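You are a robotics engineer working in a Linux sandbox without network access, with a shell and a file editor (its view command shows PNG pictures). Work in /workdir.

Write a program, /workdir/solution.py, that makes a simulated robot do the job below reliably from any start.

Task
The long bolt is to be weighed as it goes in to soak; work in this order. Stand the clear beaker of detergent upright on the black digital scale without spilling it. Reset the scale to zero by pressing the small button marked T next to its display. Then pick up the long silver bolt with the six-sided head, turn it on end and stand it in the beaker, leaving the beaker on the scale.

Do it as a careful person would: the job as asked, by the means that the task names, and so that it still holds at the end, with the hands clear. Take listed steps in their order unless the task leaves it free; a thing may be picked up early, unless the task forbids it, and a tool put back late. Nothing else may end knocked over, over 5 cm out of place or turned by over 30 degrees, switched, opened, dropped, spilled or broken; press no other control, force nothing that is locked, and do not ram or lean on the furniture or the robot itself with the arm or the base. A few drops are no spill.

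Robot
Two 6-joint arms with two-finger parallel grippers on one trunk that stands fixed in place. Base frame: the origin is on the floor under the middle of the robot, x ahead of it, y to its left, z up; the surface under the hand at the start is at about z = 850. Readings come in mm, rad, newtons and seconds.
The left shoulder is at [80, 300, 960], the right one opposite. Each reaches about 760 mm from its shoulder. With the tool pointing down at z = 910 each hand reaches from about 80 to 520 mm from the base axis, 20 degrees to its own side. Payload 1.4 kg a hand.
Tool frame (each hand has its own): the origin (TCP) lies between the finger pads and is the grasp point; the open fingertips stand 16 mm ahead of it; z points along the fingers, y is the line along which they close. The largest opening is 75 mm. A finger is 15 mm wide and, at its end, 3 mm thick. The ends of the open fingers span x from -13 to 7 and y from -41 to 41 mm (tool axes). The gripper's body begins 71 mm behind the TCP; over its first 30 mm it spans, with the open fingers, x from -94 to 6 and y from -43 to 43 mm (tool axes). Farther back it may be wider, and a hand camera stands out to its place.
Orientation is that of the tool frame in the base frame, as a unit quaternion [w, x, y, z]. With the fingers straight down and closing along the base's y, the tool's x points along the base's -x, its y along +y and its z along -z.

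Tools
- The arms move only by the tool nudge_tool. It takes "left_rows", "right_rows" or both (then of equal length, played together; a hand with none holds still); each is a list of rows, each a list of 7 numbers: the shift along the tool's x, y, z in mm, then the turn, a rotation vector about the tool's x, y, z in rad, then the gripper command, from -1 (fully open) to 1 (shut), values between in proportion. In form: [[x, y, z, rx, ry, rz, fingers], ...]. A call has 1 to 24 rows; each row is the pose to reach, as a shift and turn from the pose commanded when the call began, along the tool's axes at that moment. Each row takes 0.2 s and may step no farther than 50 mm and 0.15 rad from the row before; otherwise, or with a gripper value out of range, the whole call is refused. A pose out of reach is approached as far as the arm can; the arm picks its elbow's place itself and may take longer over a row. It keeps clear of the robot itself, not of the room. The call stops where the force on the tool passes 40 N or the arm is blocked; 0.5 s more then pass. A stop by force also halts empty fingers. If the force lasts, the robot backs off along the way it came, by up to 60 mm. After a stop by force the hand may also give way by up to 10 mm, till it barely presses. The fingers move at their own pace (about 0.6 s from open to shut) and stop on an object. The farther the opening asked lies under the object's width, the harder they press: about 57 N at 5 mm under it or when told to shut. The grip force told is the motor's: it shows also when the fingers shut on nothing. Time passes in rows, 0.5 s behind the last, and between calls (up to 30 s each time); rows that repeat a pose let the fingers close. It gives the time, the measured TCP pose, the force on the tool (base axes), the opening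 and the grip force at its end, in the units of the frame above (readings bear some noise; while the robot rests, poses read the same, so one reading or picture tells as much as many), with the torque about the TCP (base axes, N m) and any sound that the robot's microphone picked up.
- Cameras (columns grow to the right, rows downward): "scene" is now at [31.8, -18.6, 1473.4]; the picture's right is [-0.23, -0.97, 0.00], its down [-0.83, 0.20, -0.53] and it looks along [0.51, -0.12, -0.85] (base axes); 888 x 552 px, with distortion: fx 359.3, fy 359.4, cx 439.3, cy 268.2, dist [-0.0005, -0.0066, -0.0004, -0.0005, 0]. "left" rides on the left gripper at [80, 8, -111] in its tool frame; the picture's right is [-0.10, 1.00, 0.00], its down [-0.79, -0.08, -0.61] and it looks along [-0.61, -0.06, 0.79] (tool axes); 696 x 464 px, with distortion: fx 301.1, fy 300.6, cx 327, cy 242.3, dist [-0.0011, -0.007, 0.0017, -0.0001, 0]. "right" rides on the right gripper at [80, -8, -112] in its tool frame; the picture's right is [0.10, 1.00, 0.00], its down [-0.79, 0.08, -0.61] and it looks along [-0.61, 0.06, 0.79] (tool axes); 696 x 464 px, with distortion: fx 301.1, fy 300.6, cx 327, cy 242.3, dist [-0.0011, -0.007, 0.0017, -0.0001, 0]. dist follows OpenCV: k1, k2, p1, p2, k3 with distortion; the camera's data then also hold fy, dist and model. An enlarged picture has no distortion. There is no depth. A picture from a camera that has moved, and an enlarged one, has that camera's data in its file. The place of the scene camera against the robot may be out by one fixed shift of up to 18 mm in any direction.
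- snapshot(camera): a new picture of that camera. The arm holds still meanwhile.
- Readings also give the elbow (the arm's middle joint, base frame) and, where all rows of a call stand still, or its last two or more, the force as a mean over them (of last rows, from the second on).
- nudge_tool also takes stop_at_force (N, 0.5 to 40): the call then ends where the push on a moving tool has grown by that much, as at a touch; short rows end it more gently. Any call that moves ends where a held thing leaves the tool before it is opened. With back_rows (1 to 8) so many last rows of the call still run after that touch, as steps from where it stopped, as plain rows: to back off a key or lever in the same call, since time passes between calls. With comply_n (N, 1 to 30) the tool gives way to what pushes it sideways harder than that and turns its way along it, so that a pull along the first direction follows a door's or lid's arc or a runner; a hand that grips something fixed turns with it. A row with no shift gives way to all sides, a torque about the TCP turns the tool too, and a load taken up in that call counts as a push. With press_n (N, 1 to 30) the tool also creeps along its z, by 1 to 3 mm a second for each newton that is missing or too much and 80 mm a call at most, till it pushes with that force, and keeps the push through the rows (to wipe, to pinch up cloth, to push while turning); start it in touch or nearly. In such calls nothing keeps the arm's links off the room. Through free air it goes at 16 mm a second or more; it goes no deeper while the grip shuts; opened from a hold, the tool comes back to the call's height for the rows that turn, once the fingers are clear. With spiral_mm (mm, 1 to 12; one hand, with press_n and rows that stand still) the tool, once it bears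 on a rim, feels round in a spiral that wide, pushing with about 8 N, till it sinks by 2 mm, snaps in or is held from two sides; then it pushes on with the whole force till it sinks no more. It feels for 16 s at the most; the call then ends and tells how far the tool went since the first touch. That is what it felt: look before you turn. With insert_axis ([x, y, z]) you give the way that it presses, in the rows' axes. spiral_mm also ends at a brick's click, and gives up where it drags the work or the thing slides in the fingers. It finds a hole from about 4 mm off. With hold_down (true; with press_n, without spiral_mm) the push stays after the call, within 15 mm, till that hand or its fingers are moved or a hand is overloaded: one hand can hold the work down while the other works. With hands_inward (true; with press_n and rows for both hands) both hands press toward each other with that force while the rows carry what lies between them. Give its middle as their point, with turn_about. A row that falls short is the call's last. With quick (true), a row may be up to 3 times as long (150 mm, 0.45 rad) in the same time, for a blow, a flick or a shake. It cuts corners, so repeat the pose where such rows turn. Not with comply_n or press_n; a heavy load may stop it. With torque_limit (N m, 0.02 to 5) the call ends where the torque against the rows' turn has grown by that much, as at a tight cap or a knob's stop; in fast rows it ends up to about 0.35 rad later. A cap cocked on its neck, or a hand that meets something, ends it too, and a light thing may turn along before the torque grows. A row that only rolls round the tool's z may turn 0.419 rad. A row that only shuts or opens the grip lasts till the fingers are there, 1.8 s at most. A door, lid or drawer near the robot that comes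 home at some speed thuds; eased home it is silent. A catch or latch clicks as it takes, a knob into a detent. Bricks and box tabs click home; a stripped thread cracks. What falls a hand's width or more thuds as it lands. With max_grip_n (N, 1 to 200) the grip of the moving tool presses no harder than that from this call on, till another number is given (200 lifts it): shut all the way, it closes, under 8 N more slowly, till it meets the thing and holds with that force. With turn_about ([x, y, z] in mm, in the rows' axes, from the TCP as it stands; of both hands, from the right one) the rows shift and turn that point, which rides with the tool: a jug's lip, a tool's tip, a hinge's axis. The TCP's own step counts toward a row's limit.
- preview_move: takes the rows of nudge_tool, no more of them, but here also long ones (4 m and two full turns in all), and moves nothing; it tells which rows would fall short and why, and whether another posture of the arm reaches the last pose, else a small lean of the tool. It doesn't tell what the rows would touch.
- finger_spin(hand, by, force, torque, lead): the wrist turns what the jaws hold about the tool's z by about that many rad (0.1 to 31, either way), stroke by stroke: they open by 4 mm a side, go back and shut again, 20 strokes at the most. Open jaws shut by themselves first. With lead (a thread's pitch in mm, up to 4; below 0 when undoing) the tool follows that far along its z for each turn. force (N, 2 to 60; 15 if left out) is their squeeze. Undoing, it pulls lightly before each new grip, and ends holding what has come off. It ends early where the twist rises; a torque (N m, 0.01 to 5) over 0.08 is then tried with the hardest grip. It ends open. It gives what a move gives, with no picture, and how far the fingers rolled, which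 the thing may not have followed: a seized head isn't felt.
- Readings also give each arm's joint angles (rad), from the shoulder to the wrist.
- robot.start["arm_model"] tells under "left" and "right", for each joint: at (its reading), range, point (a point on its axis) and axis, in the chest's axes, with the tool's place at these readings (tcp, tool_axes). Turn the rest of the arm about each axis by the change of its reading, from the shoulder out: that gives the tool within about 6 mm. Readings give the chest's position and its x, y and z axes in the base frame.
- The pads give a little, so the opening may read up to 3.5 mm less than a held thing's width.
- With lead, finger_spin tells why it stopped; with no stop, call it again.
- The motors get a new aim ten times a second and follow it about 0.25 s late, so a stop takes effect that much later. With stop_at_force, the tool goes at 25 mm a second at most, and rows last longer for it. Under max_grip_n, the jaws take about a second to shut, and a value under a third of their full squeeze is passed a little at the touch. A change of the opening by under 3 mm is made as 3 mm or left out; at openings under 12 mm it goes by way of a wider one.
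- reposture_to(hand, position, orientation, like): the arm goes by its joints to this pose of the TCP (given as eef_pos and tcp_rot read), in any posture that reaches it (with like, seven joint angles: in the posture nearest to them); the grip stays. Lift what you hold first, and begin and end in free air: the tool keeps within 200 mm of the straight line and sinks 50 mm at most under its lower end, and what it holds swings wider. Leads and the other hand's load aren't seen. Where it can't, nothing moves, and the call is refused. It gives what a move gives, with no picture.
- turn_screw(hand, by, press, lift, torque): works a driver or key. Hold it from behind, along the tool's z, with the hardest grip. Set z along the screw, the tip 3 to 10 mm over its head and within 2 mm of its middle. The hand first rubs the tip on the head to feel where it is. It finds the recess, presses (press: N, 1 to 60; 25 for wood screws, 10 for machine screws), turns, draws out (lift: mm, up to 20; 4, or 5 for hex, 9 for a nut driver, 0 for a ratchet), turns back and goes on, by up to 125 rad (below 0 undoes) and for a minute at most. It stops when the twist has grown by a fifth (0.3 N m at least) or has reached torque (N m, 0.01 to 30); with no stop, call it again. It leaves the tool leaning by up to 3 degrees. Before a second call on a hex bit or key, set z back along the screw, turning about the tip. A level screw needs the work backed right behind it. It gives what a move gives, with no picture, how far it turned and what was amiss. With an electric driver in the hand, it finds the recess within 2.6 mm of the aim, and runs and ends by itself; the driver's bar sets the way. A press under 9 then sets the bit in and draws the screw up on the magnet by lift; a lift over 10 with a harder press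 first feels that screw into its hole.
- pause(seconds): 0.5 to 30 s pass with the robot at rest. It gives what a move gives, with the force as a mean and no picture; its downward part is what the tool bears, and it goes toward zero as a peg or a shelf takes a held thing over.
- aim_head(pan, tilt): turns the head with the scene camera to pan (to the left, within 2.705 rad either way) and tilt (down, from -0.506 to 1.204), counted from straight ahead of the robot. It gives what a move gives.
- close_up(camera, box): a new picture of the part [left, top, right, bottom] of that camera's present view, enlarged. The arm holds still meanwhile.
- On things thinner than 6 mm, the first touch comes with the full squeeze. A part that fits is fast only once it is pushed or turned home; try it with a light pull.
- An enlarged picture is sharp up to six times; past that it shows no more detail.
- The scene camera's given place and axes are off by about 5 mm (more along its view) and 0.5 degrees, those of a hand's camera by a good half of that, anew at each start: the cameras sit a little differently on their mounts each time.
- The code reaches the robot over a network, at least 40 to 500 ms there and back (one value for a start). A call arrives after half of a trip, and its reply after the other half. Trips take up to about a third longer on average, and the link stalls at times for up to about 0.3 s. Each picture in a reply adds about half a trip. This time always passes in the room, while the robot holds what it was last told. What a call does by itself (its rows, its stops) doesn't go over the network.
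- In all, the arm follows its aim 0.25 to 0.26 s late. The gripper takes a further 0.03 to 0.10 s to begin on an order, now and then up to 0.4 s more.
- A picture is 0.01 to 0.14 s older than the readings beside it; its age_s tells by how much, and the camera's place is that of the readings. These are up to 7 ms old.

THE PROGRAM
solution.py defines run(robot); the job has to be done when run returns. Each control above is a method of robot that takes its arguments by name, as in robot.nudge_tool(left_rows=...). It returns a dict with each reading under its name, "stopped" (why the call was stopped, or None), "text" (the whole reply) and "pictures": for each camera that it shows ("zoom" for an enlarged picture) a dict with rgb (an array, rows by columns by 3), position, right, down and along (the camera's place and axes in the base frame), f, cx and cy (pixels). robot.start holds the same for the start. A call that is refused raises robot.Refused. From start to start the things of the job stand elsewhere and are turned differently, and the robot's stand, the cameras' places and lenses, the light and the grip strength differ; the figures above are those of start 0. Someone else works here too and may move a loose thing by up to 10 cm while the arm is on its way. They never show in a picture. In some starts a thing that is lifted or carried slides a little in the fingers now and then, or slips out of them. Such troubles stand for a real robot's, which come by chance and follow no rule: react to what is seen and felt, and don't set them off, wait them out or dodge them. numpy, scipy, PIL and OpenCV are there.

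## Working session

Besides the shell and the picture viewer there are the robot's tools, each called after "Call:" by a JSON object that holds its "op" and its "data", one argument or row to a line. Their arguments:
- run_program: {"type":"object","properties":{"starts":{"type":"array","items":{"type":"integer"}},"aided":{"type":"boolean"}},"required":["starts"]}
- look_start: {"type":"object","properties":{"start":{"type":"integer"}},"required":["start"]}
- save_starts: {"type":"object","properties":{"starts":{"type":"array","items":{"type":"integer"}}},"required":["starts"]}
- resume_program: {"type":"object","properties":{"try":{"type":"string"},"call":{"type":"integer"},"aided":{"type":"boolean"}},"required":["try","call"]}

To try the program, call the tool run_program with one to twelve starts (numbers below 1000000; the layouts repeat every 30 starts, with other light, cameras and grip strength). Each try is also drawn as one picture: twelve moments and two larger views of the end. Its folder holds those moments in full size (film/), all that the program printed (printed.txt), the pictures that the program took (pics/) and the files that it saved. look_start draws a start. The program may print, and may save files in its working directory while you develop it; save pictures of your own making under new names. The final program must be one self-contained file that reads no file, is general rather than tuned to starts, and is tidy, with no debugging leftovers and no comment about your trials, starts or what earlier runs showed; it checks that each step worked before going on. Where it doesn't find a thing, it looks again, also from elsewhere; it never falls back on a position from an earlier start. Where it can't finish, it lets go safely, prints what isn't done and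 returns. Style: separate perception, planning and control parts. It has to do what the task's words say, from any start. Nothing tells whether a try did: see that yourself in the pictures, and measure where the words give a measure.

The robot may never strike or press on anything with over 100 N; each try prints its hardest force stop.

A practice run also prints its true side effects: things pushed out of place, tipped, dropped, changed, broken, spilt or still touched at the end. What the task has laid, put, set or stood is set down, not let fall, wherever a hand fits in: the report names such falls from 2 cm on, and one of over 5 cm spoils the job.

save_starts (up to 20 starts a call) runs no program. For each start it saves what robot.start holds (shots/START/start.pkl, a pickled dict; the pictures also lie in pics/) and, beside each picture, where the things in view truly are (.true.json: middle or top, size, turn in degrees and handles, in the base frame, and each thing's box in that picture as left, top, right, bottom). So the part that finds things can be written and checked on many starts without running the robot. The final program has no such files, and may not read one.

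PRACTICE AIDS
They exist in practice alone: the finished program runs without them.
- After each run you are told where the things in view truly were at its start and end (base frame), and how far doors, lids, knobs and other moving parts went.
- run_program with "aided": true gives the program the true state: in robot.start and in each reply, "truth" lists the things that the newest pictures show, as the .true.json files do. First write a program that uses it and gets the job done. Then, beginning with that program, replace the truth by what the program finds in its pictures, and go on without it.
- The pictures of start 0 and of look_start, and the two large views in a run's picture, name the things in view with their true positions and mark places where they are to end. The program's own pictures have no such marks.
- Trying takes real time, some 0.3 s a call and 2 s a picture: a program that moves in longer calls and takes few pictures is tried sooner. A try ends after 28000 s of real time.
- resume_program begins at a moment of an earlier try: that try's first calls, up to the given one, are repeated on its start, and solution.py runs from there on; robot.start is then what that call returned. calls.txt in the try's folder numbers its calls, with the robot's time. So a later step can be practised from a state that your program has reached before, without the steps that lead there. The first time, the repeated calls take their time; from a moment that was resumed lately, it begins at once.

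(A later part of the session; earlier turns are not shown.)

View /workdir/view/ends.png

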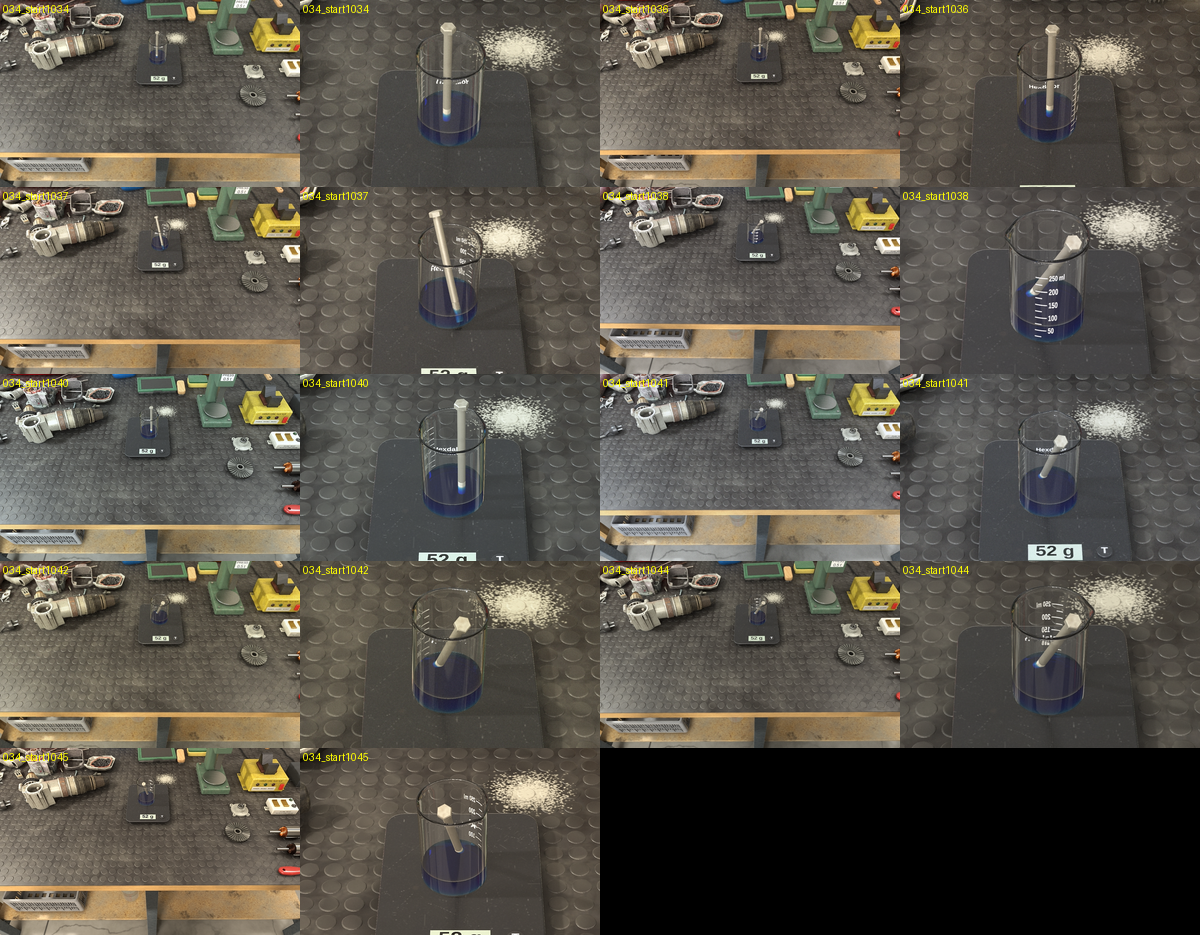

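View /workdir/view/slips034.png

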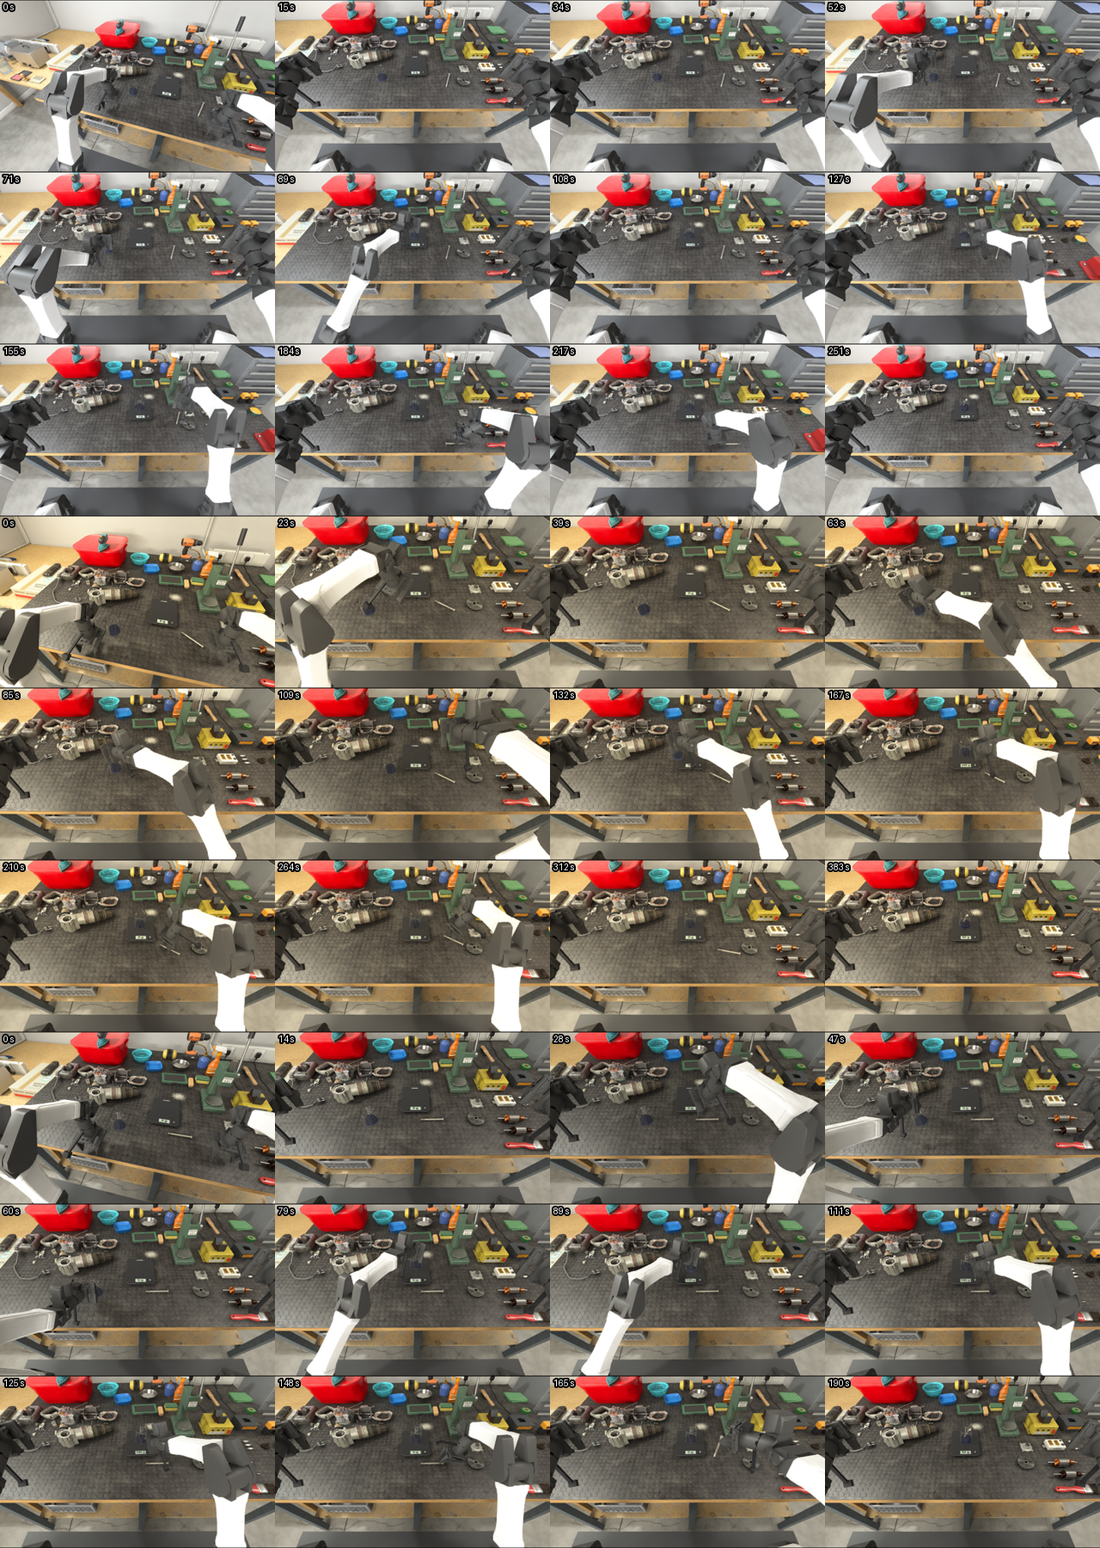

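```bash
cd /workdir; awk '{printf "%s:%s:%s ", $1,$2,substr($4,1,2)}' runs/034_start1042/calls.txt; echo; python - <<'E'
from PIL import Image, ImageDraw
import glob,os
z=sorted(glob.glob('runs/034_start1042/pics/*.png'),key=lambda p:int(os.path.basename(p).split('_')[0]))[17:]
W,H,c=190,124,7
s=Image.new('RGB',(W*c,H*((len(z)+c-1)//c)))
for i,p in enumerate(z):
    im=Image.open(p).convert('RGB').resize((W,H),Image.LANCZOS); ImageDraw.Draw(im).text((2,2),os.path.basename(p),fill='yellow')
    s.paste(im,(W*(i%c),H*(i//c)))
s.save('view/p1042.png')
E
grep -c . runs/03[234]_*/printed.txt | grep -v ':0'; cat runs/03[234]_*/printed.txt | cut -c1-75 | sort | uniq -c
```

```text
1:1.7:nu 2:4.4:nu 3:6.9:nu 4:8.8:nu 5:11.5:nu 6:13.9:nu 7:15.4:ai 8:15.7:sn 9:16.3:cl 10:17.0:cl 11:17.9:cl 12:18.5:cl 13:22.8:nu 14:23.2:sn 15:24.0:cl 16:28.3:nu 17:28.6:cl 18:29.2:cl 19:33.4:nu 20:33.7:sn 21:34.5:cl 22:38.6:nu 23:38.9:cl 24:39.5:cl 25:40.0:cl 26:40.6:cl 27:44.0:nu 28:46.6:nu 29:47.6:nu 30:48.0:cl 31:50.4:nu 32:51.4:nu 33:52.4:nu 34:53.5:nu 35:54.7:nu 36:55.0:cl 37:56.3:nu 38:56.6:cl 39:57.9:nu 40:59.0:nu 41:60.1:nu 42:60.4:cl 43:63.4:nu 44:65.2:nu 45:66.9:nu 46:69.5:nu 47:71.4:nu 48:73.0:nu 49:73.4:cl 50:74.6:nu 51:78.4:nu 52:78.8:cl 53:80.1:nu 54:81.1:nu 55:82.2:nu 56:83.3:nu 57:84.3:nu 58:85.4:nu 59:86.6:nu 60:87.6:nu 61:88.7:nu 62:89.7:nu 63:90.8:nu 64:92.0:nu 65:93.0:nu 66:94.1:nu 67:95.5:nu 68:97.9:nu 69:100.6:nu 70:103.2:nu 71:104.3:nu 72:104.6:cl 73:105.1:cl 74:105.7:cl 75:109.0:nu 76:111.5:nu 77:111.8:cl 78:114.2:nu 79:115.3:nu 80:115.6:cl 81:116.9:nu 82:118.0:nu 83:118.3:cl 84:121.3:nu 85:122.8:nu 86:124.9:nu 87:126.9:nu 88:127.9:nu 89:128.3:cl 90:131.6:nu 91:133.3:nu 92:134.4:nu 93:134.8:cl 94:138.0:nu 95:138.4:cl 96:139.7:nu 97:140.8:nu 98:141.8:nu 99:142.8:nu 100:144.1:nu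 101:145.1:nu 102:146.1:nu 103:147.3:nu 104:148.3:nu 105:149.8:nu 106:152.1:nu 107:156.3:nu 108:156.6:cl 109:157.2:cl 110:157.8:cl 111:162.8:nu 112:166.7:nu 113:167.8:nu 114:168.2:cl 115:170.1:nu 116:171.2:nu 117:171.6:cl 118:172.9:nu 119:174.1:nu 120:175.2:nu 121:176.2:nu 122:177.3:nu 123:178.3:nu 124:179.4:nu 125:181.3:nu 126:183.1:nu 127:183.5:cl 128:187.6:nu 129:187.9:cl 130:188.5:cl 131:189.1:cl 132:189.6:cl 133:191.0:cl 134:191.6:cl 135:196.0:nu 136:198.6:nu 137:199.7:nu 138:200.1:sn 139:202.5:nu 140:204.1:nu 141:204.4:sn 142:205.6:nu 143:206.8:nu 144:207.8:nu 145:208.9:nu 146:210.0:nu 147:211.1:nu 148:212.1:nu 149:213.2:nu 150:214.3:nu 151:215.8:nu 152:218.1:nu 153:219.4:nu 154:221.3:nu 155:224.2:nu 156:227.0:nu 157:227.3:cl 158:228.0:cl 159:228.5:cl 160:229.1:cl 161:230.5:cl 162:231.1:cl 163:235.6:nu 164:238.4:nu 165:239.6:nu 166:239.9:sn 167:242.0:nu 168:242.3:sn 169:244.4:nu 170:247.3:nu 171:250.2:nu 172:250.5:cl 173:251.1:cl 174:251.6:cl 175:252.2:cl 176:253.5:cl 177:254.1:cl 178:258.4:nu 179:261.1:nu 180:262.1:nu 181:262.5:sn 182:264.4:nu 183:265.5:nu 184:265.9:sn 185:267.1:nu 186:268.1:nu 187:269.2:nu 188:270.3:nu 189:271.3:nu 190:272.4:nu 191:273.5:nu 192:274.6:nu 193:275.7:nu 194:276.8:nu 195:277.9:nu 196:279.0:nu 197:280.1:nu 198:281.6:nu 199:283.8:nu 200:285.9:nu 201:287.0:nu 202:288.1:nu 203:289.1:nu 204:290.2:nu 205:291.2:nu 206:292.3:nu 207:293.3:nu 208:294.4:nu 209:295.6:nu 210:296.7:nu 211:297.7:nu 212:298.8:nu 213:299.9:nu 214:300.9:nu 215:302.6:nu 216:304.4:nu 217:306.3:nu 218:309.3:nu 219:312.1:nu 220:312.5:cl 221:313.8:cl 222:317.4:nu 223:320.8:nu 224:321.9:nu 225:322.2:sn 226:324.2:nu 227:325.2:nu 228:326.3:nu 229:327.4:nu 230:327.8:sn 231:329.2:nu 232:330.2:nu 233:331.2:nu 234:332.3:nu 235:333.4:nu 236:334.4:nu 237:335.4:nu 238:336.5:nu 239:337.5:nu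 240:338.7:nu 241:340.1:nu 242:342.4:nu 243:346.4:nu 244:350.1:nu 245:350.4:cl 246:353.9:nu 247:355.9:nu 248:359.2:nu 249:360.3:nu 250:361.3:nu 251:362.4:nu 252:363.4:nu 253:364.5:nu 254:365.6:nu 255:366.7:nu 256:367.8:nu 257:368.9:nu 258:370.4:nu 259:371.4:nu 260:372.4:nu 261:374.5:nu 262:377.0:nu 263:380.8:nu 264:381.3:cl 265:381.9:cl 266:382.4:cl 267:383.0:cl 
runs/032_start912/printed.txt:1
runs/032_start923/printed.txt:2
runs/032_start926/printed.txt:1
runs/032_start927/printed.txt:1
runs/032_start929/printed.txt:1
runs/033_start1023/printed.txt:1
runs/033_start1030/printed.txt:1
runs/033_start1031/printed.txt:2
runs/034_start1041/printed.txt:2
runs/034_start1042/printed.txt:3
runs/034_start1044/printed.txt:1
      1 Looking again: stopped in row 1 (right hand): the held thing left the tool;
      1 Looking again: stopped in row 4 (left hand): the held thing left the tool; 
      1 Looking again: stopped in row 5 (left hand): the held thing left the tool; 
      1 Looking again: stopped in row 5 (right hand): the held thing left the tool;
      3 Looking again: the beaker has slid down in the fingers.
      2 Looking again: the bolt has been moved.
      7 Looking again: the bolt is no longer where it was.
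```

View /workdir/view/p1042.png

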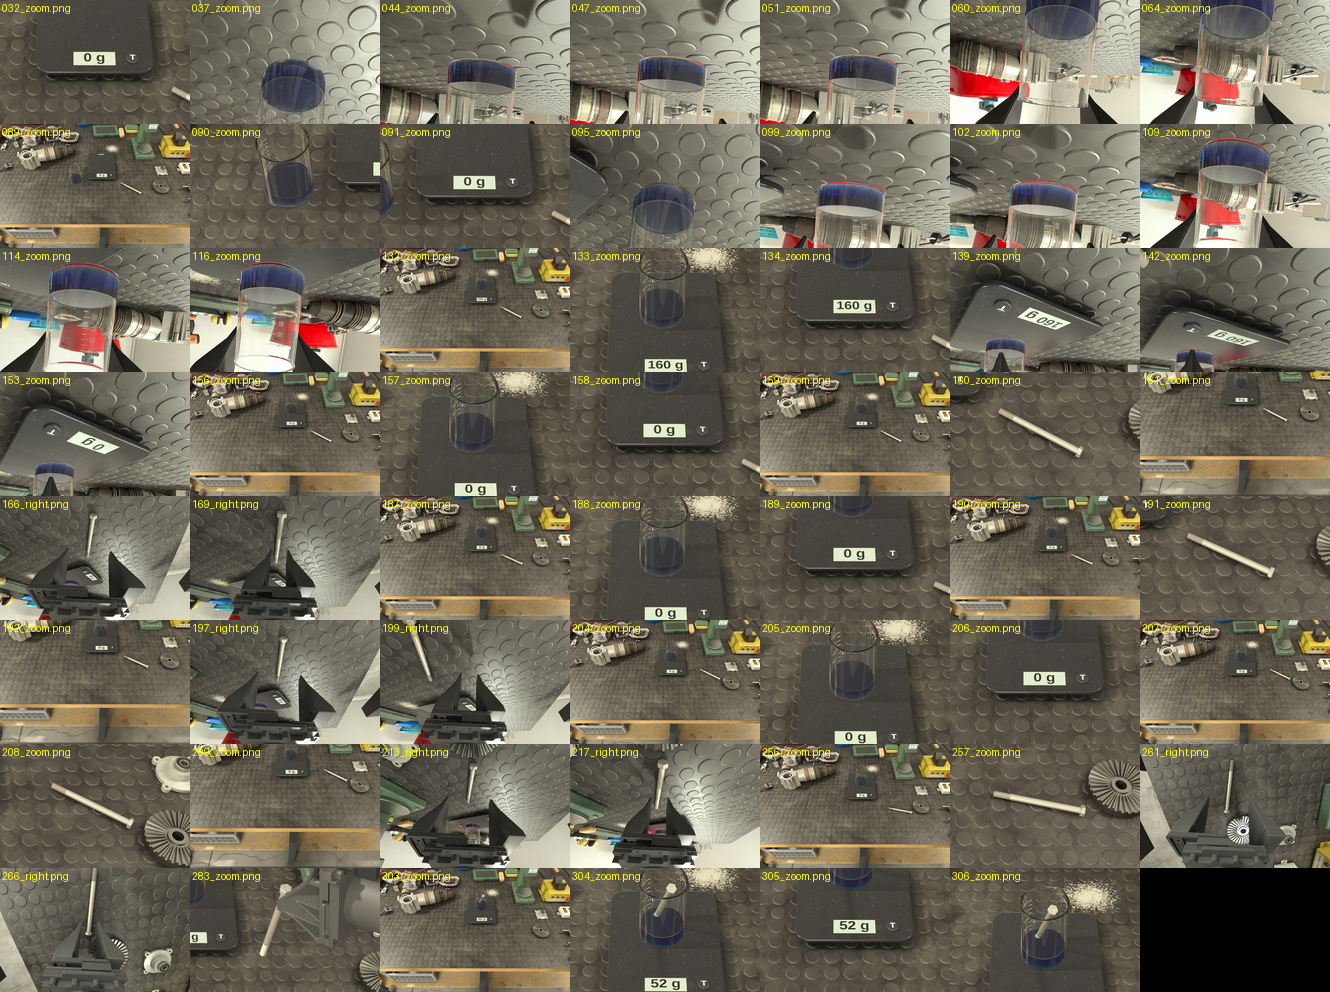

